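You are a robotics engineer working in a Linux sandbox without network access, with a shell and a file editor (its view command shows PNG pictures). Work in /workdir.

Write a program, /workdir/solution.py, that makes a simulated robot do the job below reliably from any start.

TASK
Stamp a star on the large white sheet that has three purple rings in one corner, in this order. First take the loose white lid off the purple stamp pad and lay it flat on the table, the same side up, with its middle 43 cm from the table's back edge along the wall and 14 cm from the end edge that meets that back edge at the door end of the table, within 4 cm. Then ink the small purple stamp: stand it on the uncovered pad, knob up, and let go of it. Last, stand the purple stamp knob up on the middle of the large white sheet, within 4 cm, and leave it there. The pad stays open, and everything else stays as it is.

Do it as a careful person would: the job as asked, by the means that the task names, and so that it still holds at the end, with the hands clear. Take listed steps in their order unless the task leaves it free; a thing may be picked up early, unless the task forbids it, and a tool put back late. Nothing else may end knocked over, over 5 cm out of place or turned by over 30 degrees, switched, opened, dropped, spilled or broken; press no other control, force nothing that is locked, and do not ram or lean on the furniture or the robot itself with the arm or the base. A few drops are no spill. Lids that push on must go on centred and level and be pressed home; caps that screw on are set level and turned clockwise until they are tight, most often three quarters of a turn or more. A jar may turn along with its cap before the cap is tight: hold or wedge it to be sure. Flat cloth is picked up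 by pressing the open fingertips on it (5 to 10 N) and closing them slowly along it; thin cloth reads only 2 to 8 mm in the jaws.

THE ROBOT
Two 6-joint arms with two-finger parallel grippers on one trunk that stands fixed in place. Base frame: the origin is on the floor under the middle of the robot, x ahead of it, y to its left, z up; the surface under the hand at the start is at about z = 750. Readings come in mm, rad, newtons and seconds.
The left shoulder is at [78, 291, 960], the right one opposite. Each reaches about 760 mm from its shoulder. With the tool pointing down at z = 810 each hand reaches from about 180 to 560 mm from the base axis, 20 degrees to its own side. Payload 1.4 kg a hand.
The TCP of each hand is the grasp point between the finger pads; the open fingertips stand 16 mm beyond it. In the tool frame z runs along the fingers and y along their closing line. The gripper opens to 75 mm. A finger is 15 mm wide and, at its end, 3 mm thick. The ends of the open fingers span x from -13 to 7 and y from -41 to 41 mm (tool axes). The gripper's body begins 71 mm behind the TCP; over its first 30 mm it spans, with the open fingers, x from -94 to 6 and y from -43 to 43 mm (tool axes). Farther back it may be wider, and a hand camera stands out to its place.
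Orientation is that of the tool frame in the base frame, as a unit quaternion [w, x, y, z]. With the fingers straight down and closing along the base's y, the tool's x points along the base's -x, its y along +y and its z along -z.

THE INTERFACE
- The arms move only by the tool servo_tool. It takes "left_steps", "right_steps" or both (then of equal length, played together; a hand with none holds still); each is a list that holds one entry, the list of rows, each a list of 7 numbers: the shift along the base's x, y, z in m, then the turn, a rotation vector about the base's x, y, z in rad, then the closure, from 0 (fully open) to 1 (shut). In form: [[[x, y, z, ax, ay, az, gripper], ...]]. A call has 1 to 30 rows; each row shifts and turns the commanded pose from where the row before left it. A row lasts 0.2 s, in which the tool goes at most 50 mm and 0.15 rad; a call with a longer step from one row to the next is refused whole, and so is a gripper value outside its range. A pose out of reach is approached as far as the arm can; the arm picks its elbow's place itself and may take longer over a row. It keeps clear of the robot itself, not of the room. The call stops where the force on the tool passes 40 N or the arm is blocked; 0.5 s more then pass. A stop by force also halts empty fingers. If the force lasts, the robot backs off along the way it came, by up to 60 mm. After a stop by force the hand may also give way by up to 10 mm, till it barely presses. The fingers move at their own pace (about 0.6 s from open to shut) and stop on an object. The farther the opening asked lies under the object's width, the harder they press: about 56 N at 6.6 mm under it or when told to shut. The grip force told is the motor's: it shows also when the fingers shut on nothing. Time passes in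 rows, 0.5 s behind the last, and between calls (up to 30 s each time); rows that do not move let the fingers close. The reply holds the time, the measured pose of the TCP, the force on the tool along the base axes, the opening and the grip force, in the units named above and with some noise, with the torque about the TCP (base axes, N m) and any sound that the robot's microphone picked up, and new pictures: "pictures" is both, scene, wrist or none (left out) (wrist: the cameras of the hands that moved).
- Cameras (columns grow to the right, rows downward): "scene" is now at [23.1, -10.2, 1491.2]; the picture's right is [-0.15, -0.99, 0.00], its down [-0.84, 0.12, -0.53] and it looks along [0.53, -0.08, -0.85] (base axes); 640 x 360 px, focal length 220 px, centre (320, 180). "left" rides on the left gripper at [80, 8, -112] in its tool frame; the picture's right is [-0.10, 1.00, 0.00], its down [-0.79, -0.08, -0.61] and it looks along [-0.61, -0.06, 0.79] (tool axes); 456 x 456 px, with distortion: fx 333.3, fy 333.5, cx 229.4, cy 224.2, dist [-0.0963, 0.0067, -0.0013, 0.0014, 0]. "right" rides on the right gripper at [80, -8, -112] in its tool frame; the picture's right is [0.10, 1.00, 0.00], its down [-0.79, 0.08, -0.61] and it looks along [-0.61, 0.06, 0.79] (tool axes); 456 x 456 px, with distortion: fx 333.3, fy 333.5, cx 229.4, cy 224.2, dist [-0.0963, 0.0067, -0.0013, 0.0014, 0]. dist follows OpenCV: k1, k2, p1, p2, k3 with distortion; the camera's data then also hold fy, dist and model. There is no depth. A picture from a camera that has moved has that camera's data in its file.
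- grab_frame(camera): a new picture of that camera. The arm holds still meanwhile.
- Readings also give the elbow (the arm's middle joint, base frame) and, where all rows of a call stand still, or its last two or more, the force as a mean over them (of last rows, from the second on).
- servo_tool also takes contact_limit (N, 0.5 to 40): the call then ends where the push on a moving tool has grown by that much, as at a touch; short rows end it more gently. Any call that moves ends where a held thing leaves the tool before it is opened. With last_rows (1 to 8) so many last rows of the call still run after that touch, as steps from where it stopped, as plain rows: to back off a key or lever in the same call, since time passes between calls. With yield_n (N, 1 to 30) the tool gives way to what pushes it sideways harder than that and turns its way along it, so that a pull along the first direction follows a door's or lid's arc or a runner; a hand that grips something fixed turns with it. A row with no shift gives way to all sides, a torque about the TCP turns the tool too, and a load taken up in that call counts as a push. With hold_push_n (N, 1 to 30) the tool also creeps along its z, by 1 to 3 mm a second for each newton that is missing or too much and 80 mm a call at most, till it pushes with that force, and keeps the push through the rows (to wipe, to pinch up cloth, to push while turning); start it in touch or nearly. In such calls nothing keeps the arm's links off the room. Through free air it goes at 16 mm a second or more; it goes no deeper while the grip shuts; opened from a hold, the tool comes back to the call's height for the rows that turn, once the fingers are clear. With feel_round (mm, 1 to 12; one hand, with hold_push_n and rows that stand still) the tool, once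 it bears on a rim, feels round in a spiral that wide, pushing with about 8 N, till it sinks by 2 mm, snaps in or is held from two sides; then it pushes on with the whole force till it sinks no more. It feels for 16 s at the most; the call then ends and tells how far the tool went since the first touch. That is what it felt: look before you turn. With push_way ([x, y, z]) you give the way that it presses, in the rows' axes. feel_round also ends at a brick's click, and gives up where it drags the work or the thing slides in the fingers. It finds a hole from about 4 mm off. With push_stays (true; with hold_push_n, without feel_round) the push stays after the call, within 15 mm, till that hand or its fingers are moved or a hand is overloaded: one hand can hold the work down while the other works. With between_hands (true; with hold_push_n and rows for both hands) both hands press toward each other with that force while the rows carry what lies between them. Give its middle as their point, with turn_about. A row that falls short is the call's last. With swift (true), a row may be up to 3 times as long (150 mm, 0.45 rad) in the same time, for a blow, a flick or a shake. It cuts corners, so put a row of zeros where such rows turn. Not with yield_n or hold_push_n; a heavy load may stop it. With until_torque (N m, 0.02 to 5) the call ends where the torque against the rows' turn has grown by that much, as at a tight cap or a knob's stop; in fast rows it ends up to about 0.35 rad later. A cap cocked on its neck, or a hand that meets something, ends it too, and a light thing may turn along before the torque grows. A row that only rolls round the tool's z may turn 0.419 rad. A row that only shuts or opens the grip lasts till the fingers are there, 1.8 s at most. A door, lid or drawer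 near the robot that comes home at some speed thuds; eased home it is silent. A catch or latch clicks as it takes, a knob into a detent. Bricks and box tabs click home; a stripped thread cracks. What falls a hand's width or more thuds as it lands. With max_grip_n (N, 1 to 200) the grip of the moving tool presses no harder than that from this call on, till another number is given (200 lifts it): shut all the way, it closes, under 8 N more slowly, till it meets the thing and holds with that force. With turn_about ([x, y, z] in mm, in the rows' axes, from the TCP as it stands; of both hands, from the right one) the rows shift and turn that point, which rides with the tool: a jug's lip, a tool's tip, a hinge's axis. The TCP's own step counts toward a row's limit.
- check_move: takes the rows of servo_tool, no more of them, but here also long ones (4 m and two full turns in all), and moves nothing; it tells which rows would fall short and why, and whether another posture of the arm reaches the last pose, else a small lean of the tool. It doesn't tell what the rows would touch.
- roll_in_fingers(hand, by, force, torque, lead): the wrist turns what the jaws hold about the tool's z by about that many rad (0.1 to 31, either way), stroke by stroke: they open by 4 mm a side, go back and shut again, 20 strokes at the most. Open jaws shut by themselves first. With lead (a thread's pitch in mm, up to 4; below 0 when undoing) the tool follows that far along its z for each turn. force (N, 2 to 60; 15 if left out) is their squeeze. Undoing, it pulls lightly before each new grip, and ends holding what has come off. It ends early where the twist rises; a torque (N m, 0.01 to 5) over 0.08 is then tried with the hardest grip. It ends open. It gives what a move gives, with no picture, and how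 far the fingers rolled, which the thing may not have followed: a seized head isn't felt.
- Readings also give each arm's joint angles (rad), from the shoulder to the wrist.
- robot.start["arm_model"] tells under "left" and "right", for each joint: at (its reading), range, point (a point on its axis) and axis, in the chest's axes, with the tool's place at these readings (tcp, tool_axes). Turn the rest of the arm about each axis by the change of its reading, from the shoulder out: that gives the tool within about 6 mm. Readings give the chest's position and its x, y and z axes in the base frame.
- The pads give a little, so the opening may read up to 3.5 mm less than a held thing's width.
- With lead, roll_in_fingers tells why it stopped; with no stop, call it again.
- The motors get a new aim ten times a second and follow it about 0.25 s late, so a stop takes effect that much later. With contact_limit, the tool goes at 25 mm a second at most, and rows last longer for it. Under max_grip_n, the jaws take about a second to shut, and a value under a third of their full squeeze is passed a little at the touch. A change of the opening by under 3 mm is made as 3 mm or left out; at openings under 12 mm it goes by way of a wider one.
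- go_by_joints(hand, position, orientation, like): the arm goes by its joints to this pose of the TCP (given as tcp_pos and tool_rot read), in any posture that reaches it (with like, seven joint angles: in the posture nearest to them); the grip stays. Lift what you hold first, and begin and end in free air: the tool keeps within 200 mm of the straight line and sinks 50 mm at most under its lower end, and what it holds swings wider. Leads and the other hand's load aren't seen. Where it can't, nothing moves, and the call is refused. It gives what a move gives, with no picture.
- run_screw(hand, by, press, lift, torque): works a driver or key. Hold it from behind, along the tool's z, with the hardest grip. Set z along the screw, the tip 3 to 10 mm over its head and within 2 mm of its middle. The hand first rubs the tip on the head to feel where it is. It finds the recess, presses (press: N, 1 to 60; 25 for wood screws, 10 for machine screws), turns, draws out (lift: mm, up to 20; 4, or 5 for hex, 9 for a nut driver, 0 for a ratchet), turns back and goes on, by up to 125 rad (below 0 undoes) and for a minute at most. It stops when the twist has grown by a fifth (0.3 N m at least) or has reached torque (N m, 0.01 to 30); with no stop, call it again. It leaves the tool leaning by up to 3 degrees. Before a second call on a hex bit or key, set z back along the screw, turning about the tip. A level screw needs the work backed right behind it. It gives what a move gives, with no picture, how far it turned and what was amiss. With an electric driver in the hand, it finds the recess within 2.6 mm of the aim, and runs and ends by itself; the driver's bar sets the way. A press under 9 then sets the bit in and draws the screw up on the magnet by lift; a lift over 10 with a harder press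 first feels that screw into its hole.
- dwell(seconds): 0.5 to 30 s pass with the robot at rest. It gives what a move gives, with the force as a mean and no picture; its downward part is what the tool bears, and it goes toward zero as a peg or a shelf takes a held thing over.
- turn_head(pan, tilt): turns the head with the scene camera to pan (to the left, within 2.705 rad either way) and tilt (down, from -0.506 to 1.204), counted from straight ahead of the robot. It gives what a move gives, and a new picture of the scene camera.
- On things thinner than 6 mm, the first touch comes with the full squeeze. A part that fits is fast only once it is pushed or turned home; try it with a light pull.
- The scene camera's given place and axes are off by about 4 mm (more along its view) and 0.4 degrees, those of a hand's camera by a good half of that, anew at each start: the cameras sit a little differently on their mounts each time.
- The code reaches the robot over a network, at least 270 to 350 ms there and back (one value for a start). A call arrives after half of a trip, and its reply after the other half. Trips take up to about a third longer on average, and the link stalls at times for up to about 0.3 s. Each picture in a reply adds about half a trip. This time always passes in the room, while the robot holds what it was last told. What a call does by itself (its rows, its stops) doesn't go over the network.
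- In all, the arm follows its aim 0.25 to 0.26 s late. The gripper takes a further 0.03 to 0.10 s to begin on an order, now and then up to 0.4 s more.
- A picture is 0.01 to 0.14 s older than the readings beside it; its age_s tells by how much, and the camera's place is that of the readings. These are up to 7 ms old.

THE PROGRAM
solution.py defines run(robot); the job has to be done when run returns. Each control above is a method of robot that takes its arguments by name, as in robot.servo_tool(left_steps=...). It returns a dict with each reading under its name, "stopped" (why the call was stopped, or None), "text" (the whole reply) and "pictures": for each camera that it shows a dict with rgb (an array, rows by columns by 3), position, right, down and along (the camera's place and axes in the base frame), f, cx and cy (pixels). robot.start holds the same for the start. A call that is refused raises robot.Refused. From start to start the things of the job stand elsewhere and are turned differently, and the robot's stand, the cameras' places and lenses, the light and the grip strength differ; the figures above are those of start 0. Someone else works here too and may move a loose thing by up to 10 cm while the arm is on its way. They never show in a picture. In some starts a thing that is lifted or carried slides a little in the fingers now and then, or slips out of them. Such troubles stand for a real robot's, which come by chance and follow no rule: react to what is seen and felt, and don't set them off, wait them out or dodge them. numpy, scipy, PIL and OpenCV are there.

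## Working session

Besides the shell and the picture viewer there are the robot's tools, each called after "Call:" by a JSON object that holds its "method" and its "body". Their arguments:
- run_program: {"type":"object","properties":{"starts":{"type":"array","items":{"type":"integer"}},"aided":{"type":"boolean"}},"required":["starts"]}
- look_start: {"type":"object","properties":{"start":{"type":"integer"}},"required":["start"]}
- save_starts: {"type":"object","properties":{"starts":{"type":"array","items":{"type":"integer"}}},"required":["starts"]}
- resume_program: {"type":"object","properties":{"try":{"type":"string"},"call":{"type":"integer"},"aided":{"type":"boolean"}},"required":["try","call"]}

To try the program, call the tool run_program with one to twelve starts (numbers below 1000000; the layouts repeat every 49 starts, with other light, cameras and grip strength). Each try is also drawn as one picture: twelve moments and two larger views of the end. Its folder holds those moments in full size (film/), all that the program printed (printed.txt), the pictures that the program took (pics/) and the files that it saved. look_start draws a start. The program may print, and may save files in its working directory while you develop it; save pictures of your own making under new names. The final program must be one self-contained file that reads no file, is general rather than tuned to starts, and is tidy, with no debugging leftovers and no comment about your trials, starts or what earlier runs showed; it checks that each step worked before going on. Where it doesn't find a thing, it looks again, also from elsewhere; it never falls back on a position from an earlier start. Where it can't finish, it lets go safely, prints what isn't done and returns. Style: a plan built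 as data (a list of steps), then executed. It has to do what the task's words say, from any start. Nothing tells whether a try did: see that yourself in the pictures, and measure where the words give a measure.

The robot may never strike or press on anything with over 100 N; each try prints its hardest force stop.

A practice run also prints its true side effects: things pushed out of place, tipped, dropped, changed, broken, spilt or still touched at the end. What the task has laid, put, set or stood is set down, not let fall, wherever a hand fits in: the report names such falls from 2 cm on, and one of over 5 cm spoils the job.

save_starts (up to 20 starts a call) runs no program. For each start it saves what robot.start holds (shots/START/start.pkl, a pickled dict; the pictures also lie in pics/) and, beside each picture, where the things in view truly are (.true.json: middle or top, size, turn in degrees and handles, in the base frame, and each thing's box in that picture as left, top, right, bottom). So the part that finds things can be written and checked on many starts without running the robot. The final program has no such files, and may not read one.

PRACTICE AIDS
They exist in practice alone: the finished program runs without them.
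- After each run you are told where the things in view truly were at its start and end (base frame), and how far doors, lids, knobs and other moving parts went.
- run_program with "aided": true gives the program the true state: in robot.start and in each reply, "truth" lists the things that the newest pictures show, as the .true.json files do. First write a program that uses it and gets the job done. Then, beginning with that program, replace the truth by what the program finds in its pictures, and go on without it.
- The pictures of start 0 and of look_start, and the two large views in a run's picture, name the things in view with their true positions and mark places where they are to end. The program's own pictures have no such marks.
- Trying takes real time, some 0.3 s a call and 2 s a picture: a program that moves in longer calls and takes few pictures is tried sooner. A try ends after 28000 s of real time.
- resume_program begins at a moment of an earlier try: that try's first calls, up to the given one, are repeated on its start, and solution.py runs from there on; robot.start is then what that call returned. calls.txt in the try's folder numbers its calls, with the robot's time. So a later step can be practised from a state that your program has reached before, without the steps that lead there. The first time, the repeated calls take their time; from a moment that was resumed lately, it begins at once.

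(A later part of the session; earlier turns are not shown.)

```bash
cd /workdir; cat > dev/show.py <<'E'
import sys,re
# print a log with the truth shown only where it changes
last={}
for line in open(sys.argv[1]):
    line=line.rstrip()
    def f(m):
        k=m.group(1); v=m.group(0)
        if last.get(k)==v: return ''
        last[k]=v; return v
    line=re.sub(r'(lid|stamp|pad)\[-?\d+, -?\d+\]z\d+y-?\d+t\d+ ?',f,line)
    line=re.sub(r'(sheet)\[-?\d+, -?\d+\] ?',f,line)
    line=re.sub(r' +',' ',line).replace('[ ','[').replace(' ]',']')
    print(line[:250])
E
python3 dev/show.py runs/012_start0/printed.txt | head -175
```

```text
 #1 t4.1 l d[-62.3 360.5 -15.3] at[229.6 519.4 1001.4] F[-2.8 -4.9 -2.7] w74.9 g0.1 el1.54 cam1112 lid[602, 84]z752y-19t0 stamp[540, -13]z750y171t0 pad[603, 85]z750y-19t0 sheet[681, -154]
 #2 t8.5 r d[-83.4 -412.3 47.1] at[231.1 -519.8 1001.6] F[-0.6 1.4 -1.1] w74.9 g0.0 el1.54 cam1112 
SURVEY #4 sheet[689.1 -147.7 750.]y44.9t0 lid[613.9 93. 752.3]y-17.4t0 stamp[544.7 -6.2 750.]y0.0t0 pad[613.9 93. 750.]y-17.4t0 goal [367.5 171.1 750.] | 
== inspect left None
 #5 t16.2 l d[263.6 -382.7 -131.2] at[490.1 140.7 872.7] F[-5.5 2.6 -0.] w74.9 g0.1 el1.63 cam936 
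LOOK #6 l err[-0. 3.3 -0.6 1.2 11.9 6.1] tcp[495.8 151.2 866.6] sh1.00 lid[609.1 88.2 752.3]y-18.3t0q0.98 | 
== orient_lid left None
LOOK #7 l err[0. 3.4 -0.6 1.2 12.7 5.2] tcp[495.6 152.1 867.4] sh1.00 lid[607.4 82.6 752.3]y161.8t0q0.79 | 
LOOK #8 l err[0.1 3.3 -0.6 1.1 12.6 5.9] tcp[496. 151.9 866.8] sh1.00 lid[609.4 88.5 752.3]y-18.4t0q0.97 | 
== approach left None
 #9 t21.0 l d[72.4 -52.5 -49.8] at[565.8 86.9 825.1] F[-7.2 3.8 0.3] w74.9 g0.0 el1.27 cam877 
LOOK #10 l err[-1. 3.1 -0.2 1.4 13.1 8.8] tcp[571.3 99.3 817.] sh1.00 lid[607.8 87.7 752.3]y-18.0t0q0.98 | 
 #11 t24.2 l d[-7.4 -0.4 -26.5] at[561. 85.8 802.3] F[0.4 -0.3 2.3] w74.9 g0.0 el1.32 cam855 
 #12 t26.2 l d[-3. 3.1 -2.2] at[559.5 86.7 800.1] F[0.8 -0.5 1.4] w74.9 g0.0 el1.32 cam854 
LOOK #13 l err[-1. 3. -0.1 1.8 11.1 8.1] tcp[563.8 97.2 792.1] sh1.00 lid[607.1 87.3 752.3]y-18.0t0q0.94 | 
 #14 t29.2 l d[-0.2 2.3 -22.] at[556.2 88.7 776.9] F[-3.6 1.2 1.6] w74.9 g0.2 el1.35 cam832 
 #15 t31.2 l d[4.9 -0.7 13.7] at[556. 90.3 777.8] F[0.3 -0.8 -1.1] w74.9 g0.1 el1.35 cam834 
 #16 t33.2 l d[2.7 -1.1 2.2] at[557.6 89.6 778.7] F[-2.6 1. -0.9] w74.9 g0.0 el1.35 cam834 
LOOK #17 l err[-0.8 3.2 -0.1 2.5 10.8 8.2] tcp[561.3 99.8 770.2] sh1.00 lid[607.1 87.8 752.3]y-17.9t0q0.97 | 
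== take left 28
 #18 t35.8 l d[-4.3 1.1 -7.3] at[557.4 89.5 778.4] F[-1.8 0.4 0.] w64.6 g8.8 el1.35 cam834 lid[603, 83]z752y-18t0 pad[603, 84]z750y-18t0 
 #19 t38.4 l d[2.2 -1. 26.3] at[555.6 90.6 791.9] F[0.8 -0.7 -2.6] w64.6 g8.9 el1.33 cam849 lid[600, 85]z763y-18t1 pad[601, 85]z750y-18t0 
 #20 t40.6 l d[1.8 -1.1 6.2] at[557. 90.2 798.7] F[-0.8 0.1 -2.6] w64.6 g8.9 el1.32 cam855 lid[602, 84]z771y-18t0 
== check_pad_stayed left 28
LOOK #21 l err[-0.9 3.4 -0.3 1.7 10.8 9.3] tcp[561.7 100.2 789.7] sh1.00 pad[607.3 88.1 750.]y-17.7t0q0.96 lid[607.8 87.9 771.1]y-17.0t1q0.85 | 
== carry left 28
 #22 t44.2 l d[-59.6 28.7 -1.7] at[500.6 116.6 802.6] F[5.3 -3.1 -1.9] w64.6 g8.4 el1.74 cam858 lid[544, 105]z776y-24t0 
 #23 t47.0 l d[-60.3 26.6 -2.5] at[440.1 144. 802.5] F[4.8 -2.5 -2.2] w64.6 g8.7 el2.09 cam857 lid[481, 127]z776y-31t1 
 #24 t49.9 l d[-58.5 26.9 -0.6] at[381.8 170.3 803.1] F[1.7 -1.5 -1.7] w63.4 g14.8 el2.37 cam857 lid[423, 148]z777y-34t2 
 #25 t52.6 l d[-56.9 25.9 0.1] at[326.5 196.4 804.5] F[2.1 -2.1 -1.8] w63.4 g14.5 el2.62 cam856 lid[364, 168]z778y-40t2 
== set_down left 28
 #26 t55.3 l d[-4.7 -0. -22.3] at[323. 196.7 785.7] F[-0.7 1.1 2.5] w63.4 g14.1 el2.65 cam838 lid[361, 170]z760y-40t2 
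 #27 t57.1 l d[-2.4 0.8 -3.5] at[321.1 196.5 782.6] F[-0.6 0.7 2.9] w63.4 g14.5 el2.66 cam836 lid[360, 170]z757y-40t2 
 #28 t58.9 l d[-1.2 0.4 -2.8] at[319.7 197. 779.2] F[0.5 0.2 1.8] w63.4 g13.9 el2.67 cam832 lid[358, 170]z754y-40t2 
 #29 t60.6 l d[-1.5 0.5 -3.4] at[318.4 197.5 775.9] F[0.2 0.8 2.8] w63.4 g14.2 el2.68 cam829 lid[357, 171]z750y-40t2 
 #30 t62.4 l d[-1.9 0.6 -3.5] at[318. 197.9 775.1] F[-2.3 1.1 3.8] w63.4 g14.3 el2.68 cam828 lid[356, 171]z750y-40t2 
 #31 t64.2 l d[-2. 0.7 -3.] at[320.8 196.7 774.6] F[-2.1 1.5 6.8] w63.4 g14.4 el2.69 cam825 lid[360, 170]z750y-40t2 
 #32 t66.0 l d[2.2 -0.7 -1.1] at[324.3 195.8 774.2] F[-2.7 1.1 8.1] w63.4 g14.2 el2.69 cam823 lid[364, 169]z750y-40t3 
 #33 t68.0 l d[11.1 -3.3 8.7] at[327.1 195.4 775.8] F[-0.3 0.1 0.6] w74.9 g0.1 el2.69 cam823 lid[367, 173]z750y-41t0 
 #34 t70.8 l d[4. -1.3 37.3] at[328.3 195.1 808.4] F[0.4 0.1 -3.2] w74.9 g0.1 el2.65 cam855 
 #35 t73.7 l d[-22.3 8.3 60.3] at[305.8 203.2 868.6] F[0.3 -0.2 -3.4] w74.9 g0.1 el2.60 cam915 
== inspect left 28
 #36 t76.1 l d[2.4 -19.7 0.3] at[309.4 183. 872.8] F[-2.7 2.9 -1.] w74.9 g0.0 el2.46 cam932 
LOOK #37 l err[0.3 3.1 -0.4 1.7 12.4 6.8] tcp[316. 193.5 865.8] sh1.00 lid[374.7 176.8 750.]y-40.5t0q0.97 | 
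 #38 t81.6 l d[-68.4 329.3 138.7] at[242.2 510.1 1011.7] F[-2.6 -4.1 -3.] w74.9 g0.1 el1.55 cam1118 
SURVEY #39 sheet[689.1 -147.7 750.]y44.9t0 lid[373. 180.9 750.]y-39.9t0 pad[609.2 93.4 750.]y-18.7t0 stamp[544.9 -6.8 750.]y0.0t0 goal [367.5 171.1 750.] | 
== inspect left None
 #40 t87.9 l d[223.1 -492.4 -136.9] at[465.1 21.6 876.7] F[-5.6 4.4 -0.5] w52.1 g0.1 el1.51 cam933 
LOOK #41 l err[-0. 3.5 -0.3 3.4 18.2 9.1] tcp[476.3 36.1 867.3] sh1.00 stamp[549. -8.7 750.]y-1.0t0q0.96 | 
== approach left None
 #42 t91.4 l d[73.2 -42.2 -39.6] at[539.2 -23.9 839.5] F[-8.5 5.2 -0.5] w52.1 g0.0 el0.98 cam892 
LOOK #43 l err[0.2 3.6 0.1 5.2 17.8 8.9] tcp[549.1 -9. 829.3] sh1.00 stamp[549.2 -7.6 750.]y-0.4t0q0.97 | 
 #44 t94.7 l d[0.2 1.3 -28.] at[539.2 -23.5 813.2] F[-6.2 3.8 0.8] w52.1 g0.0 el1.02 cam867 
LOOK #45 l err[0.3 3.6 0.1 4.9 18.1 8.5] tcp[549.2 -8.3 803.4] sh1.00 stamp[549.2 -7.7 750.]y0.4t0q0.98 | 
 #46 t97.8 l d[-0.7 1.8 -23.1] at[540.3 -22.4 789.6] F[1.4 -1.2 1.1] w52.1 g0.0 el1.06 cam843 
 #47 t99.8 l d[-1.9 -2.6 10.] at[537. -22.7 788.5] F[5. -3.2 -1.2] w52.1 g0.0 el1.06 cam843 
 #48 t101.8 l d[1.9 0.4 4.] at[537.2 -21.3 788.4] F[2.7 -2.2 -1.6] w52.1 g0.0 el1.07 cam843 
 #49 t103.8 l d[2.4 -1.9 4.5] at[538.1 -21.8 791.5] F[3.2 -2.7 -1.6] w52.1 g0.1 el1.08 cam845 
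== take left 28
 #50 t105.8 l d[-0.9 1.8 -5.1] at[538.3 -21.2 790.3] F[4.1 -2.5 -0.4] w24.7 g0.0 el1.08 cam844 
Trouble at 'stand the stamp on the pad': the fingers did not get hold of the stamp
 #51 t107.8 l d[0.2 0.6 -1.2] at[538.5 -21.2 790.3] F[5.1 -3.6 -0.7] w51.6 g0.1 el1.08 cam844 stamp[541, -12]z750y170t0 
 #52 t110.2 l d[2. -1.4 26.8] at[538.6 -21.1 809.] F[1.5 -1. -3.1] w51.6 g0.0 el1.06 cam862 
 #53 t113.0 l d[-22.8 14.4 57.4] at[521.3 -10. 873.] F[6.4 -4.8 -0.6] w51.6 g0.1 el1.12 cam925 
 #54 t118.3 l d[-272.1 523.2 136.2] at[246.8 512.5 1015.2] F[-2.9 -4.4 -3.3] w74.6 g0.0 el1.52 cam1120 
SURVEY #56 sheet[687.5 -147.1 750.]y45.0t0 lid[371.9 181.1 750.]y-40.0t0 pad[607.9 94. 750.]y-18.0t0 stamp[543.6 -4.3 750.]y0.0t0 goal [367.5 171.1 750.] | 
== inspect left None
 #57 t126.5 l d[214.3 -497.7 -137.1] at[462.9 20.9 880.7] F[-5. 3.8 -0.1] w51.6 g0.0 el1.53 cam936 
LOOK #58 l err[-0.1 3.5 -0.3 4.9 18.5 8.] tcp[472.7 36.6 871.3] sh1.00 stamp[547.9 -6.9 750.]y-1.0t0q0.98 | 
== approach left None
 #59 t130.1 l d[76.1 -40.4 -43.6] at[538. -24.5 840.5] F[-3.8 2.3 0.3] w51.6 g0.1 el0.99 cam893 
LOOK #60 l err[0.3 3.6 0.1 6.5 17.5 7.7] tcp[546.3 -9. 830.6] sh1.00 stamp[548.2 -6. 750.]y-0.5t0q0.98 | 
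 #61 t133.5 l d[1.6 4. -30.4] at[538.9 -21.8 812.1] F[-3.4 1.9 1.3] w51.6 g0.1 el1.03 cam866 
LOOK #62 l err[0.4 3.6 0.1 6. 17.6 7.6] tcp[547.2 -6.3 802.5] sh1.00 stamp[548.5 -6.1 750.]y-1.2t0q0.98 | 
 #63 t136.6 l d[0.3 0.7 -20.3] at[540.8 -22.1 794.3] F[-0.3 -0.1 2.3] w51.6 g0.0 el1.05 cam848 
 #64 t138.6 l d[1.3 -0.9 8.5] at[538.9 -20.2 788.3] F[5.9 -4.4 -0.9] w51.6 g0.0 el1.07 cam842 
 #65 t140.6 l d[0.9 -1.3 4.6] at[539. -20. 788.8] F[5. -3.3 -1.5] w51.6 g0.1 el1.07 cam843 
 #66 t142.6 l d[0.5 -1.3 3.4] at[539.3 -19.7 789.2] F[2.9 -2. -1.7] w51.6 g0.1 el1.07 cam843 
 #67 t144.5 l d[0.2 -1.6 3.] at[539.9 -21.1 793.9] F[1.1 -1. -2.] w51.6 g0.1 el1.06 cam848 
== take left 28
 #68 t146.6 l d[-1. 1.2 -4.9] at[540.1 -21.5 794.8] F[2.3 -2. -0.9] w19.9 g0.0 el1.05 cam848 
Trouble at 'stand the stamp on the pad': the fingers did not get hold of the stamp
 #69 t148.7 l d[0.2 -0.4 0.9] at[538.8 -21.3 792.3] F[0.4 -0.2 -0.8] w52.3 g0.0 el1.06 cam846 
 #70 t151.1 l d[1.6 -1.1 23.6] at[539.4 -21.8 809.7] F[-0.3 0.1 -2.6] w52.3 g0.0 el1.04 cam863 
 #71 t153.8 l d[-22. 13.9 57.8] at[522.4 -10.1 874.4] F[7.2 -4.6 0.1] w52.3 g0.0 el1.11 cam927 
 #72 t159.2 l d[-272.5 524. 134.7] at[249.4 514. 1016.4] F[-2.2 -3.7 -3.] w74.9 g0.1 el1.50 cam1121 
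SURVEY #74 sheet[690.5 -148.5 750.]y44.9t0 lid[373.2 179.7 750.]y-39.6t0 pad[610.1 92.3 750.]y-18.4t0 stamp[546.6 -5.2 750.]y0.0t0 goal [367.5 171.1 750.] | 
== inspect left None
 #75 t167.6 l d[217.3 -501.1 -136.3] at[466.6 17.9 880.9] F[-5.2 4.2 -0.5] w52.1 g0.0 el1.50 cam936 
LOOK #76 l err[0. 3.5 -0.2 2. 19.1 9.7] tcp[479.5 32.3 871.6] sh1.00 stamp[551.4 -8. 750.]y-1.0t0q0.98 | 
== approach left None
 #77 t171.2 l d[72.9 -37.3 -44.] at[539. -24.3 840.2] F[-8.9 5.3 0.1] w52.1 g0.1 el0.99 cam893 
LOOK #78 l err[0.2 3.6 0.1 3.8 18.1 9.5] tcp[550.3 -10. 830.1] sh1.00 stamp[551.4 -7.3 750.]y0.2t0q0.95 | 
 #79 t174.8 l d[0.6 3.4 -29.8] at[539. -21.8 810.8] F[-4.5 2.2 1.1] w52.1 g0.1 el1.02 cam865 
LOOK #80 l err[0.3 3.6 0.2 3.1 17.8 9.4] tcp[550.3 -7.8 801.2] sh1.00 stamp[551.6 -7.5 750.]y-0.1t0q0.95 | 
 #81 t177.9 l d[-0.2 1.3 -22.2] at[541.1 -21.8 790.7] F[2.2 -1.4 1.7] w52.1 g0.0 el1.05 cam844 
== take left 28
 #82 t180.3 l d[-0.2 -1.5 2.1] at[540.4 -22.1 789.8] F[-2.5 1.4 1.1] w16.1 g0.0 el1.06 cam843 
 #83 t182.9 l d[1.5 -1. 28.5] at[537.3 -19. 799.1] F[0.8 -0.9 -3.3] w11.8 g22.1 el1.03 cam856 stamp[537, -9]z758y171t2 
 #84 t185.3 l d[3.9 -4.8 13.3] at[543.3 -23.2 816.3] F[6.1 -4.5 -1.5] w11.8 g21.9 el1.02 cam868 stamp[544, -13]z775y171t1 
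 #85 t187.4 l d[-7.5 4.2 -16.5] at[538.9 -21.9 811.] F[2.8 -1.6 0.] w11.8 g21.6 el1.04 cam865 stamp[540, -10]z771y171t0 
== carry left 28
 #86 t190.0 l d[27.5 50. 10.2] at[561.9 28.8 811.] F[4.5 -2.9 -1.] w11.8 g21.7 el1.10 cam865 stamp[561, 37]z770y176t0 
 #87 t192.6 l d[23.2 48.8 0.3] at[584.9 76.5 813.6] F[-3.9 1.5 -1.4] w11.8 g21.4 el1.10 cam867 stamp[583, 83]z773y-179t0 
== aim_at_pad left 28
LOOK #88 l err[0.3 3.1 0.2 4.4 17.9 9.5] tcp[592.5 92.8 803.3] pad[609.8 94.4 750.]y-17.9t0q0.94 stamp[595.5 91.3 771.2]y-0.4t1q0.96 | stamp[583, 83]z774y-179t0 
== set_down left 28
 #89 t195.4 l d[-2.6 3.6 -2.2] at[584.5 79.4 812.9] F[4.1 -2.1 -0.7] w11.8 g21.7 el1.10 cam867 stamp[582, 86]z773y-179t0 
 #90 t197.2 l d[-1.3 0.5 -9.8] at[584.9 79. 811.7] F[3.3 -1.8 1.2] w11.8 g21.6 el1.11 cam866 stamp[583, 86]z772y-179t0 
 #91 t199.0 l d[0.1 -0.1 -2.5] at[584.6 79.3 809.7] F[-0.6 -0.3 1.] w11.8 g21.6 el1.11 cam864 stamp[583, 86]z771y-179t0 
 #92 t200.8 l d[-0.6 0.3 -3.1] at[583.7 79.7 807.] F[-0.4 0.3 1.1] w11.8 g21.6 el1.12 cam861 stamp[582, 87]z768y-179t0 
 #93 t202.6 l d[-1.4 0.6 -4.7] at[583.3 80.6 804.2] F[0.3 -0.3 1.7] w11.8 g21.9 el1.13 cam858 stamp[582, 88]z765y-179t0 
 #94 t204.4 l d[-0.8 0.3 -3.3] at[582.8 80.9 801.4] F[0.7 -0.7 2.2] w11.8 g21.7 el1.14 cam855 stamp[581, 88]z762y-179t0 
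 #95 t206.2 l d[-0.9 0.4 -4.5] at[583.7 80.3 800.7] F[1.9 -1.1 2.7] w11.8 g22.4 el1.15 cam854 stamp[582, 87]z762y-179t1 pad[602, 85]z750y-18t0 
 #96 t208.0 l d[0.3 -0.1 -1.9] at[584.4 80. 800.8] F[0.2 -0.2 3.] w11.8 g21.6 el1.15 cam854 stamp[583, 87]z762y-179t1 pad[603, 84]z750y-18t0 
 #97 t209.8 l d[0. -0. -2.] at[585.3 79.8 800.5] F[2.7 -1.9 3.7] w11.8 g21.9 el1.15 cam853 stamp[584, 87]z762y-179t1 pad[604, 84]z750y-18t0 
 #98 t211.8 l d[4.3 -2.3 12.3] at[585.4 79.4 800.5] F[-1.2 0.5 0.5] w51.8 g0.0 el1.15 cam853 stamp[584, 87]z762y-179t0 
 #99 t214.7 l d[-23. 8.9 73.7] at[564.1 88.7 866.3] F[7.1 -3.2 -0.8] w51.8 g0.1 el1.21 cam919 
== inspect left 28
 #100 t217.1 l d[-69.3 -16. 17.9] at[494.8 74.8 884.8] F[4.3 -2.1 -0.9] w51.8 g0.2 el1.46 cam944 
LOOK #101 l err[0.1 3.5 -0.2 0.7 16.8 10.2] tcp[505.8 88.2 875.6] sh1.00 stamp[593.9 90.7 762.5]y-1.2t0q0.94 pad[614. 88. 750.]y-17.7t0q0.97 | 
 #102 t222.9 l d[-252.6 438.2 124.6] at[242.3 510.5 1014.9] F[-1.6 -2.9 -2.1] w74.9 g0.1 el1.53 cam1121 
SURVEY #103 sheet[690.7 -148.5 750.]y44.8t0 lid[373.2 179.7 750.]y-39.4t0 pad[613.9 92.6 750.]y-18.3t0 stamp[588.7 93.5 762.5]y0.0t0 goal [367.5 171.1 750.] | 
== inspect right None
 #104 t230.0 r d[273.4 489.3 -124.] at[504.9 -32.3 880.8] F[-6.7 -4.3 -1.1] w52.1 g0.0 el1.23 cam943 
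LOOK #105 r err[0.2 1.3 1.9 -8.5 -1.6 3.5] tcp[513.6 -29. 881.6] sh1.00 stamp[594.8 94.4 762.5]y-0.1t0q1.00 pad[614.6 92. 750.]y-18.3t0q1.00 | 
== approach right None
 #106 t234.2 r d[78.7 121.9 -45.2] at[583.1 88.3 837.4] F[-9.4 -7.6 0.8] w52.1 g0.0 el0.88 cam855 
LOOK #107 r err[0.9 2. 1.4 -2.1 -1.1 7.5] tcp[589.3 91.6 833.9] sh0.58 stamp[592.1 95.2 762.5]y0.9t0q0.95 pad[611.4 92.1 750.]y-18.5t0q0.98 | 
 #108 t237.5 r d[-1.5 -1. -20.6] at[583. 89.7 819.8] F[-3.7 -2.6 1.7] w52.1 g0.1 el0.94 cam834 
LOOK #109 r err[1. 2.2 1.4 -2.2 -2.4 7.7] tcp[590.2 92.3 816.4] sh0.42 stamp[594.7 93.7 762.5]y-1.6t0q0.86 pad[613.8 90.2 750.]y-18.6t0q0.97 | 
 #110 t240.8 r d[0.1 -1.8 -22.8] at[582.3 89.7 797.8] F[-3.8 -2.5 1.8] w52.1 g0.1 el0.97 cam812 
== take right 46
 #111 t243.2 r d[0.6 3.3 7.6] at[581.7 93.1 799.7] F[-0.7 -0.6 0.3] w16.1 g0.0 el0.97 cam813 stamp[583, 88]z761y-180t4 pad[603, 84]z750y-18t0 
 #112 t245.4 r d[2.9 2.2 19.5] at[581.8 91.3 801.] F[3.9 2.8 -2.7] w11.8 g22.3 el0.96 cam815 stamp[580, 89]z763y179t0 pad[603, 85]z750y-18t0 
 #113 t247.6 r d[-1.4 3.6 8.2] at[581.6 93.5 809.8] F[-0.2 -0.5 -2.4] w11.8 g22.2 el0.95 cam824 stamp[581, 89]z771y179t0 
== carry right 46
 #114 t250.4 r d[26.7 -63.5 -0.1] at[607.3 34.8 814.4] F[5.7 4.2 -2.1] w11.8 g22.3 el1.08 cam827 stamp[605, 34]z777y173t1 
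 #115 t253.2 r d[24.8 -61.6 -0.2] at[631.8 -26.6 813.1] F[4.3 2.3 -2.] w11.8 g21.8 el1.15 cam827 stamp[630, -27]z776y167t0 
 #116 t256.0 r d[24.2 -61.3 -0.8] at[656.8 -87.7 814.1] F[5.6 2.8 -1.3] w11.8 g22.1 el1.16 cam827 stamp[655, -87]z778y161t1 
 #117 t258.8 r d[22.5 -62.5 -11.5] at[682.1 -148.9 816.5] F[-7.7 -1. 0.6] w11.8 g21.5 el1.08 cam831 stamp[681, -148]z781y156t0 
== aim_at_sheet right 46
HEADFIT {'sheet': np.float64(0.9019607843137255)} sheet[689.6 -147.6 750.]y45.0t0 | 
LOOK #119 r err[-0.6 1. 1.4 -2.5 4.4 6.7] tcp[687.4 -142.9 813.9] sh1.00 stamp[696.7 -139.6 780.]y-3.8t0q0.83 | 
 sheet sheet[689.6 -147.6 750.]y45.0t0
== set_down right 46
 #120 t263.2 r d[-6.7 -6.9 -22.9] at[677.1 -154.7 797.7] F[-4.6 -0.6 1.9] w11.8 g21.3 el1.11 cam815 stamp[675, -154]z763y155t1 
 #121 t265.1 r d[-1.4 -1.1 -3.7] at[674.5 -156.6 792.5] F[-7.9 -1.9 1.6] w11.8 g21.5 el1.11 cam812 stamp[673, -156]z757y154t2 
 #122 t266.9 r d[-0.3 -0.1 -3.] at[674.9 -156.7 791.9] F[-1.2 0.2 2.3] w11.8 g21.6 el1.11 cam811 stamp[673, -156]z756y154t2 
 #123 t268.7 r d[0. 0. -2.] at[673.4 -157.3 786.2] F[-5.1 -0.7 2.] w11.8 g22.2 el1.11 cam806 stamp[671, -157]z751y154t2 
 #124 t270.5 r d[-0.2 -0. -3.8] at[674.8 -156.8 785.9] F[-2.5 -0.6 1.9] w11.8 g21.3 el1.11 cam805 stamp[673, -157]z750y154t2 
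 #125 t272.3 r d[0.7 0.2 -1.5] at[675.1 -156.8 785.2] F[-5.2 -0.9 2.8] w11.8 g22.2 el1.11 cam804 sheet[681, -153]
 #126 t274.1 r d[-0. -0. -2.] at[676. -156.6 784.8] F[-7.4 -1.6 3.2] w11.8 g21.7 el1.11 cam803 stamp[674, -156]z750y154t2 sheet[688, -135]
 #127 t276.1 r d[5.2 2.1 12.4] at[679.3 -155.9 787.6] F[-2.6 -0.8 0.2] w51.6 g0.0 el1.11 cam804 stamp[674, -157]z750y155t0 
 #128 t278.3 r d[4.4 1. 24.9] at[679.6 -156.5 794.6] F[2. 0.9 -3.5] w51.6 g0.0 el1.10 cam811 
 #129 t281.1 r d[-25. -6. 65.9] at[659.9 -161.4 868.5] F[6.2 1.8 -1.4] w51.6 g0.0 el1.20 cam884 
== inspect right 46
 #130 t283.9 r d[-101.2 -22.9 1.2] at[558.1 -185.1 869.4] F[3.7 1.3 -1.4] w51.6 g0.1 el1.29 cam933 
LOOK #131 r err[-0.2 0.8 1.7 3.8 -11.7 0.1] tcp[557.8 -197.4 867.9] sh1.00 stamp[692.9 -161.8 750.]y-0.0t0q0.17 | 
Trouble at 'stand the stamp on the sheet': the stamp is not where it was seen
 #132 t286.8 r d[-0.5 -1.5 -4.5] at[556.8 -185.9 868.9] F[0.6 0.4 -0.8] w51.6 g0.0 el1.30 cam934 
 #133 t291.4 r d[-317.6 -332. 134.3] at[239.9 -517.2 1007.1] F[-1.8 3.1 -2.5] w74.6 g0.0 el1.51 cam1117 
SURVEY #135 sheet[697.4 -128.3 750.]y45.2t0 lid[373.7 181.5 750.]y-39.8t0 pad[612.9 93.1 750.]y-17.6t0 stamp[567. 92.3 750.]y0.0t0 goal [367.5 171.1 750.] | 
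== inspect left None
 #136 t299.1 l d[229.7 -433.2 -137.8] at[469.8 81.1 879.2] F[-3.5 2.8 0.2] w51.8 g0.1 el1.65 cam937 
LOOK #137 l err[0.1 3.5 -0.2 1.3 17.5 8.2] tcp[480. 95.6 871.5] sh1.00 stamp[575.3 82.8 750.]y-0.9t0q0.21 | 
Trouble at 'stand the stamp on the pad': the stamp is not where it was seen
 #138 t302.0 l d[-1.4 1.2 2.9] at[469.9 81.1 879.5] F[-0.8 0.6 -0.2] w51.8 g0.1 el1.65 cam937 
 #139 t307.0 l d[-226.7 430.6 131.9] at[244.2 509.3 1011.8] F[-3. -4.3 -3.6] w74.9 g0.1 el1.54 cam1118 
SURVEY #141 sheet[696.7 -128.7 750.]y45.3t0 lid[373. 180.8 750.]y-39.9t0 pad[612.1 92.8 750.]y-20.5t0 stamp[682.1 -149.5 750.]y0.0t0 goal [367.5 171.1 750.] | 
Done.
```

```bash
cd /workdir && ls && ls dev runs && wc -l dev/main.py && sed -n 1,420p dev/main.py
```

```text
dev
pics
runs
shots
solution.py
start0
summ.py
dev:
base.py
cam.py
core.py
dbg.py
dh.py
ident.py
kin.py
main.py
main_v1.py
mk.sh
mont.py
mount.py
play.py
shape.py
show.py
testhead.py
wrap.py

runs:
002_start1
004_start0
005_start0
006_start0
007_start1
008_start0
009_start0
010_start0
011_start1
012_start0
012_start1
820 dev/main.py
"""Uncover the purple stamp pad, ink the purple stamp and stand it on the large white sheet.

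The head camera finds the things and the table's corner. Each hand then fits the things' outlines in its
own camera, which also tells how far the hand lies from its readings. Units: mm, degrees, newtons.
"""
from collections import deque, namedtuple
from contextlib import suppress

import cv2
import numpy as np
from scipy.ndimage import map_coordinates
from scipy.optimize import least_squares
from scipy.spatial.transform import Rotation

TABLE, WORK_RADIUS = 750.0, 900.0
LID_FROM_BACK_EDGE, LID_FROM_END_EDGE = 430.0, 140.0
UP = np.array([0.0, 0.0, 1.0])


class Failed(Exception):
    """A step did not work out."""


# ---------------------------------------------------------------- geometry

def turn(rotvec):
    return Rotation.from_rotvec(rotvec, degrees=True).as_matrix()


def heading(azimuth):
    return np.array([np.cos(np.radians(azimuth)), np.sin(np.radians(azimuth)), 0.0])


def azimuth_of(vector):
    return np.degrees(np.arctan2(vector[1], vector[0]))


def apart(a, b):
    return np.linalg.norm((a - b)[:2])


def gap(start, end):
    """The shift (mm) and turn (rad) from one pose to another."""
    return np.r_[end[0] - start[0], Rotation.from_matrix(end[1] @ start[1].T).as_rotvec()]


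def tool_axes(azimuth, lean):
    """Fingers leaning from straight down toward the azimuth, with their closing line level."""
    return turn(azimuth * UP) @ turn([0, -lean, 0]) @ np.diag([-1.0, 1.0, -1.0])


def prism(profile, x0, x1):
    return np.array([(x, y, z) for x in (x0, x1) for y, z in profile], float)


def lathe(profile):
    return np.array([r * heading(a) + z * UP for r, z in profile for a in range(0, 360, 15)])


# Each thing as convex parts in its own axes, from the middle of its foot.
LID_WALL = [(-31.5, 12.7), (31.5, 12.7), (31.5, 0), (-24, 0), (-31.5, 8.4)]
LID_PLATE = [(-31.5, 12.7), (25.3, 12.7), (25.3, 11.7), (-31.5, 8.4)]
SHAPES = {
    "lid": [prism(LID_PLATE, -46, 46), prism(LID_WALL, -46, -44), prism(LID_WALL, 44, 46)],
    "pad": [prism([(-30, 0), (30, 0), (30, 13), (-30, 13)], -43, 43)],
    "stamp": [lathe([(13.8, 2.4), (13.8, 7.4)]), lathe([(7.8, 7.4), (6.6, 25.6), (4.7, 27)])],
    "sheet": [prism([(-105, 0), (105, 0)], -148.5, 148.5)],
}
COLOURS = {"lid": "white", "sheet": "white", "pad": "purple", "stamp": "lilac"}
LID_ON_PAD, INK_HEIGHT = 2.3, 12.5

# One finger in the tool's axes, with y from its inner face: its outline as the hand camera sees it, and its bulk.
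FINGER_OUTLINE = np.array([(-37.1, 0, -30), (-24.9, 0, -10), (-16.4, 0, 3), (-5.4, 0, 15), (7.2, 0.3, 16),
                           (7, 3.6, 9), (8, 6, -12), (10, 9.9, -28), (11.5, 14.9, -44)])
FINGER_BULK = np.vstack([FINGER_OUTLINE, [(-55, 0, -62), (13, 0, -62), (13, 28, -62)]])
FINGERTIP = np.array([6.5, 0.0, 16.0])
FULL_OPENING = 75.0
CAMERA, CAMERA_LOWEST = np.array([80.0, 0.0, -112.0]), TABLE + 27.0

# How far a fit may turn and shift a thing (about and along the base's x, y, z).
FIXED = np.zeros(6)
STANDING = np.array([0, 0, 8, 25, 25, 0.0])
LOOSE = np.array([5, 5, 5, 5, 5, 5.0])


class Thing:
    def __init__(self, name, foot, yaw=0.0):
        self.name, self.foot, self.axes = name, np.array(foot, float), turn(yaw * UP)

    @property
    def yaw(self):
        return azimuth_of(self.axes[:, 0])

    def place(self, points, change=FIXED):
        return np.asarray(points, float) @ (turn(change[:3]) @ self.axes).T + self.foot + change[3:]

    def holds(self, point, margin=0.0):
        """Whether the point lies over the thing, at least the margin inside its edges."""
        half = np.abs(np.vstack(SHAPES[self.name])).max(0)
        return bool((np.abs((point - self.foot) @ self.axes) < half - margin)[:2].all())


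# ---------------------------------------------------------------- pictures

class View:
    """A picture with its camera. `error` is how the camera's carrier is turned and shifted from its reading."""

    def __init__(self, picture, grey, carrier=None, mount=np.zeros(3)):
        self.size = np.array(picture["rgb"].shape[1::-1])
        self.carrier = carrier or (np.array(picture["position"]), np.eye(3))
        self.origin = np.array(picture["position"]) + self.carrier[1] @ mount
        self.axes = Rotation.from_matrix([picture[k] for k in ("right", "down", "along")]).as_matrix()
        self.focal = np.array([picture["f"], picture.get("fy", picture["f"])])
        self.centre = np.array([picture["cx"], picture["cy"]])
        self.dist = np.array(picture.get("dist", np.zeros(5)), float)
        self.error = np.zeros(6)
        self.hidden = np.zeros(picture["rgb"].shape[:2], np.uint8)
        r, g, b = cv2.split(cv2.GaussianBlur((picture["rgb"] * (grey.mean() / grey)).astype(np.float32), (0, 0), 0.8))
        white = (r + g + b) / 3
        self.maps = {"white": white, "purple": b - g, "brown": (r - np.maximum(g, b)) / (white + 10),
                     "lilac": np.clip(4 * np.minimum(r - g, b - g) - 0.2 * white, 0, r),
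                     "cool": 100 * (b - r) / (white + 10), "shade": 100 * np.log(white + 10)}

    def project(self, points, error=None):
        error = self.error if error is None else error
        p, R = self.carrier
        as_read = ((points - p) @ R - error[3:]) @ turn(error[:3]) @ R.T + p
        cam = (as_read - self.origin) @ self.axes.T
        x, y = (np.clip(cam[..., k] / np.maximum(cam[..., 2], 1.0), -1.7, 1.7) for k in (0, 1))
        k1, k2, p1, p2, k3 = self.dist
        r2 = x * x + y * y
        radial = 1 + r2 * (k1 + r2 * (k2 + r2 * k3))
        bent = np.stack([x * radial + 2 * p1 * x * y + p2 * (r2 + 2 * x * x),
                         y * radial + p1 * (r2 + 2 * y * y) + 2 * p2 * x * y], -1)
        return bent * self.focal + self.centre

    def sample(self, colour, uv):
        return map_coordinates(self.maps[colour], [uv[..., 1], uv[..., 0]], order=1, mode="nearest")

    def contrast(self, colour, uv, normals, width):
        return self.sample(colour, uv - width * normals) - self.sample(colour, uv + width * normals)

    def sees(self, uv):
        px = np.clip(np.round(uv).astype(int), 0, self.size - 1)
        return (uv > 2).all(-1) & (uv < self.size - 3).all(-1) & (self.hidden[px[..., 1], px[..., 0]] == 0)

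    def project_tool(self, points):
        return self.project(points @ self.carrier[1].T + self.carrier[0], np.zeros(6))

    def hide_gripper(self, opening):
        for side in (-1, 1):
            finger = self.project_tool((FINGER_BULK + [0, opening / 2, 0]) * [1, side, 1])
            cv2.fillConvexPoly(self.hidden, cv2.convexHull(np.round(finger).astype(np.int32)), 1)
        self.hidden[int(0.72 * self.size[1]):] = 1
        self.hidden = cv2.dilate(self.hidden, np.ones((9, 9)))

    def mount_offset(self, opening):
        """How far a hand camera sits from its given place, found from where it sees the two fingers."""
        shares = ((np.arange(6) + 0.5) / 6)[:, None]
        ways = np.repeat(np.diff(FINGER_OUTLINE, axis=0), len(shares), 0)
        one = np.vstack([a + shares * (b - a) for a, b in zip(FINGER_OUTLINE, FINGER_OUTLINE[1:])]) + [0, opening / 2, 0]
        points, ways = np.vstack([one * [1, -1, 1], one]), np.vstack([ways * [1, -1, 1], -ways])
        normals = normals_of(self.project_tool(points + 0.01 * ways) - self.project_tool(points))
        normals *= np.sign(normals[0, 0])
        best = np.zeros(3)
        for span, step, width in ((8, 1.0, 2.5), (1.2, 0.3, 1.2)):
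            offsets = best + grid(span, step, 3)
            uv = self.project_tool(points - offsets[:, None])
            cool, shade = (self.contrast(colour, uv, normals, width) for colour in ("cool", "shade"))
            best = offsets[np.sqrt(np.hypot(np.maximum(cool, 0), 0.3 * shade)).mean(1).argmax()]
        return best

    def hulls(self, thing):
        return [cv2.convexHull(self.project(thing.place(part)).astype(np.float32)) for part in SHAPES[thing.name]]

    def outline(self, thing, others):
        """The outline of a thing as far as it shows: points in its own axes, their pixels, outward normals."""
        order = ("sheet", "pad", "lid", "stamp")
        covers = [h for o in others if order.index(o.name) > order.index(thing.name) for h in self.hulls(o)]
        hulls, rows = self.hulls(thing), []
        for k, part in enumerate(SHAPES[thing.name]):
            corners = self.project(thing.place(part)).astype(np.float32)
            ring = cv2.convexHull(corners, returnPoints=False)[:, 0]
            for a, b in zip(ring, np.roll(ring, -1)):
                count = min(50, int(np.linalg.norm(corners[a] - corners[b]) / 4 + 0.85))
                if not count:
                    continue
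                points = part[a] + ((np.arange(count) + 0.5) / count)[:, None] * (part[b] - part[a])
                uv = self.project(thing.place(points))
                normals = normals_of(self.project(thing.place(points + 0.01 * (part[b] - part[a]))) - uv)
                for point, at, normal in zip(points, uv, normals):
                    beside = tuple(map(float, at + 1.5 * normal))
                    if (all(cv2.pointPolygonTest(h, beside, False) < 0 for j, h in enumerate(hulls) if j != k)
                            and all(cv2.pointPolygonTest(h, beside, True) < -3 for h in covers)):
                        rows.append(np.r_[point, at, normal])
        rows = np.array(rows).reshape(-1, 7)
        rows = rows[self.sees(rows[:, 3:5]) & rows[:, 5:].any(1)]
        return rows[:, :3], rows[:, 3:5], rows[:, 5:]

    def edges(self, colour, uv, normals, reach):
        """Where a colour falls off most along each normal, and whether that is a clear edge."""
        offsets = np.arange(-reach - 0.5, reach + 0.6, 0.5)
        probes = uv[:, None] + offsets[:, None] * normals[:, None]
        fall = self.contrast(colour, probes, normals[:, None], 0.5) * self.sees(probes)
        k = fall[:, 1:-1].argmax(1) + 1
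        a, b, c = (fall[np.arange(len(k)), k + d] for d in (-1, 0, 1))
        shift = offsets[k] + 0.25 * np.clip((a - c) / np.minimum(a - 2 * b + c, -1e-6), -1, 1)
        return uv + normals * shift[:, None], b > 2.5

    def common_shift(self, things, span):
        """The shift in the picture that lays the things' outlines best on their edges."""
        shifts = grid(span, 3, 2)
        score = np.zeros(len(shifts))
        for thing in things:
            _, uv, normals = self.outline(thing, things)
            moved = uv + shifts[:, None]
            fall = self.contrast(COLOURS[thing.name], moved, normals, 3) * self.sees(moved)
            score += np.sqrt(np.clip(fall, 0, 60)).sum(1) / np.sqrt(len(uv) + 20)
        return shifts[(score * (1 - 0.1 * np.linalg.norm(shifts, axis=1) / span)).argmax()]

    def fit(self, freedom, doubt, span=0, reaches=(9, 6, 3, 2)):
        """Fit the view's error (within `doubt`: degrees, mm) and the poses of the things (keys of `freedom`)
        to the picture's edges. Gives for each thing the share of its outline that was matched."""
        things = list(freedom)
        sigma = np.array([np.repeat(doubt, 3)] + [freedom[t] for t in things], float)
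        free, start, spent = sigma > 0, self.error.copy(), np.zeros(sigma.shape)
        shift = self.common_shift(things, span) if span else np.zeros(2)

        def changes(step):
            change = np.zeros(sigma.shape)
            change[free] = step * sigma[free]
            return change

        def misses(change):
            return [((self.project(thing.place(points, own), self.error + change[0]) - edge) * normals).sum(1)
                    for thing, own, (points, normals, edge, _) in zip(things, change[1:], matches)]

        def cost(step):
            miss = np.concatenate([m[match[3]] for m, match in zip(misses(changes(step)), matches)])
            return np.r_[0.7 * np.sign(miss) * np.sqrt(np.log1p((miss / scale) ** 2)), spent[free] / sigma[free] + step]

        for reach in reaches:
            matches = []
            for thing in things:
                points, uv, normals = self.outline(thing, things)
                matches.append((points, normals, *self.edges(COLOURS[thing.name], uv + shift, normals, reach)))
            scale, shift = max(0.7, reach / 4, np.linalg.norm(shift) / 4), np.zeros(2)
            change = changes(least_squares(cost, np.zeros(free.sum()), max_nfev=12).x)
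            left = misses(change)
            spent += change
            self.error = start + spent[0]
            for thing, own in zip(things, change[1:]):
                thing.foot, thing.axes = thing.foot + own[3:], turn(own[:3]) @ thing.axes
        return {thing.name: np.sum((np.abs(miss) < 1.2) & match[3]) / max(len(miss), 12)
                for thing, miss, match in zip(things, left, matches)}


def grid(span, step, dimensions):
    ticks = np.arange(-span, span + step / 2, step)
    return np.stack(np.meshgrid(*[ticks] * dimensions), -1).reshape(-1, dimensions)


def normals_of(ways):
    return ways[:, ::-1] * [1, -1] / (np.linalg.norm(ways, axis=1, keepdims=True) + 1e-9)


class TopView:
    """A picture of the head camera, laid out on the table's plane."""
    CELL = 2.5

    def __init__(self, picture):
        rgb = picture["rgb"].reshape(-1, 3).astype(float)
        self.view = View(picture, np.median(rgb[rgb.sum(1) > np.percentile(rgb.sum(1), 80)], 0))
        self.points = np.stack(np.meshgrid(np.arange(100, 1150, self.CELL), np.arange(-600, 800, self.CELL), TABLE), -1)[:, :, 0]
        uv = self.view.project(self.points)
        self.seen = self.view.sees(uv)
        self.maps = {c: self.view.sample(c, uv) * self.seen for c in ("white", "purple", "lilac", "brown")}
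        wood = cv2.GaussianBlur(self.maps["brown"], (0, 0), 2) > 0.06
        self.rim = max(self.blobs(wood, 5), key=cv2.contourArea, default=None)
        if self.rim is None:
            raise Failed("the table was not found")
        self.table = cv2.fillPoly(np.zeros(wood.shape, np.uint8), [self.rim], 1) > 0
        self.wood_level = np.median(self.maps["white"][self.table & wood])

    @staticmethod
    def blobs(mask, thinnest=1):
        mask = cv2.morphologyEx(mask.astype(np.uint8), cv2.MORPH_OPEN, np.ones((thinnest, thinnest)))
        return cv2.findContours(mask, cv2.RETR_EXTERNAL, cv2.CHAIN_APPROX_NONE)[0]

    def lowered(self, point, height):
        """The foot of what shows at this point of the plane and stands this high over it."""
        eye = self.view.origin
        return np.r_[(eye + (point - eye) * (1 - height / (eye[2] - TABLE)))[:2], TABLE]

    def edge(self, azimuths):
        """Points along the table's longest straight edge against the wall that faces one of these azimuths."""
        inner = cv2.erode(self.seen.astype(np.uint8), np.ones((7, 7)), borderValue=0)
        rim = np.array([self.points[row, column] for column, row in self.rim[:, 0] if inner[row, column]]).reshape(-1, 3)
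        middle, best = self.points[self.table].mean(0), ([], None)
        for outward in map(heading, azimuths):
            depth = (rim - middle) @ outward
            count = np.convolve(np.histogram(depth, np.arange(0, 1000, 2))[0], np.ones(3), "same")
            best = max(best, (rim[np.abs(depth - 2 * count.argmax() - 1) < 5], outward), key=lambda b: len(b[0]))
        offsets = np.arange(-20.0, 12.0)
        probes = best[0][:, None] + offsets[:, None] * best[1]
        uv = self.view.project(probes)
        rise = np.gradient(self.view.sample("shade", uv), axis=1)
        clear = self.view.sees(uv).all(1) & (rise.sum(1) > 25)
        if clear.sum() < 20:
            raise Failed("the table's edges were not found")
        return probes[np.arange(len(probes)), rise.argmax(1)][clear]

    def corner(self):
        """The table's corner at the door end, the left one when facing the wall, and the azimuth toward the wall."""
        back = self.edge(np.arange(-80, 80, 0.5))
        normal = np.linalg.svd(back[:, :2] - back[:, :2].mean(0), full_matrices=False)[2][1]
        azimuth = azimuth_of(normal * np.sign(normal[0]))
        end = self.edge([azimuth + 90])
        to_wall, to_door = heading(azimuth), heading(azimuth + 90)
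        return np.median(back @ to_wall) * to_wall + np.median(end @ to_door) * to_door + TABLE * UP, azimuth

    def rectangle(self, name, mask, size, slack, height):
        """The blob on the table that is nearest to this size, as a thing."""
        best = None
        for blob in self.blobs(mask & self.table, 3):
            (column, row), sides, angle = cv2.minAreaRect(blob)
            miss = np.abs(np.sort(sides)[::-1] * self.CELL - size).max()
            middle = self.points[0, 0] + self.CELL * np.array([column, row, 0])
            if miss < slack and cv2.contourArea(blob) > 0.7 * sides[0] * sides[1] and np.hypot(*middle[:2]) < WORK_RADIUS:
                yaw = angle if sides[0] > sides[1] else angle + 90
                slack, best = miss, Thing(name, self.lowered(middle, height), (yaw + 90) % 180 - 90)
        return best

    def things(self):
        white, purple, lilac = (self.maps[c] for c in ("white", "purple", "lilac"))
        bright = white > np.sqrt(self.wood_level * np.percentile(white[self.table], 97))
        bright &= purple < 0.25 * white
        found = [self.rectangle("sheet", bright, (297, 210), 35, 0),
                 self.rectangle("lid", bright, (94, 59), 20, 11),
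                 self.rectangle("pad", cv2.GaussianBlur(purple, (0, 0), 1.2) > 0.08 * self.wood_level, (92, 64), 20, 8)]
        found = [thing for thing in found if thing]
        if found:
            self.view.fit({thing: STANDING for thing in found}, (0, 0), reaches=(2, 1.5))
        spots = cv2.GaussianBlur(lilac, (0, 0), 2.5) * self.table * (np.linalg.norm(self.points[..., :2], axis=2) < WORK_RADIUS)
        if spots.max() > 0.5 * self.wood_level:
            peak = self.points.reshape(-1, 3)[spots.argmax()]
            weights = spots ** 2 * (np.linalg.norm(self.points - peak, axis=2) < 20)
            found.append(Thing("stamp", self.lowered(np.tensordot(weights, self.points, 2) / weights.sum(), 12)))
        return {thing.name: thing for thing in found}


# ---------------------------------------------------------------- the robot

class Link:
    """Calls the robot and keeps its newest readings."""

    def __init__(self, robot):
        self.robot, self.reply = robot, robot.start

    def call(self, control, **arguments):
        try:
            self.reply = getattr(self.robot, control)(**arguments)
        except self.robot.Refused as refusal:
            raise Failed(f"{control} was refused: {refusal}") from refusal
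        return self.reply

    def picture(self, camera):
        return self.robot.grab_frame(camera=camera)["pictures"][camera]


class Hand:
    """One arm. Its poses are true ones: the readings corrected by the error that its camera has shown."""
    JOINTS = [0, 1, 3, 4, 5, 6]
    SLACK = np.array([3, 11, 5, 5, 3, 4]) / 1000   # by so many rad a joint's aim must lead before it moves

    def __init__(self, link, name):
        self.link, self.name = link, name
        self.error, self.lead, self.closure, self.parked, self.load = np.zeros(6), np.zeros(6), 0.0, False, None
        start = link.robot.start
        model, chest = start["arm_model"][name], np.array(start["chest position"])
        self.at, self.limits, points, axes = (np.array(model[k])[self.JOINTS] for k in ("at", "range", "point", "axis"))
        self.points, self.axes = points + chest, axes / np.linalg.norm(axes, axis=1, keepdims=True)
        self.home = np.array(model["tcp"]) + chest, Rotation.from_matrix(np.array(model["tool_axes"]).T).as_matrix()
        picture = start["pictures"][name]
        rows, columns = picture["rgb"].shape[:2]
        gripper = picture["rgb"][int(0.88 * rows):int(0.97 * rows), columns // 3:2 * columns // 3]
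        self.grey = gripper.reshape(-1, 3).mean(0)
        self.mount = View(picture, self.grey, self.reading()).mount_offset(self.opening)

    def read(self, key):
        return self.link.reply[f"{self.name}_{key}"]

    @property
    def opening(self):
        return self.read("gripper_width")

    @property
    def push(self):
        """The upward force on the tool, the joints' friction included."""
        return self.link.reply.get(f"{self.name}_mean force", self.read("contact_force"))[2]

    def reading(self):
        w, x, y, z = self.read("tool_rot")
        return np.array(self.read("tcp_pos")), Rotation.from_quat([x, y, z, w]).as_matrix()

    def pose(self):
        p, R = self.reading()
        return p + R @ self.error[3:], R @ turn(self.error[:3])

    def as_read(self, p, R):
        R = R @ turn(self.error[:3]).T
        return p - R @ self.error[3:], R

    def bearing(self, point):
        return azimuth_of(point - self.points[0])

    def chain(self, q):
        """The tool's pose at these joint angles, and how it moves with each joint."""
        rot, shift, points, axes = np.eye(3), np.zeros(3), [], []
        for point, axis, angle in zip(self.points, self.axes, q - self.at):
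```

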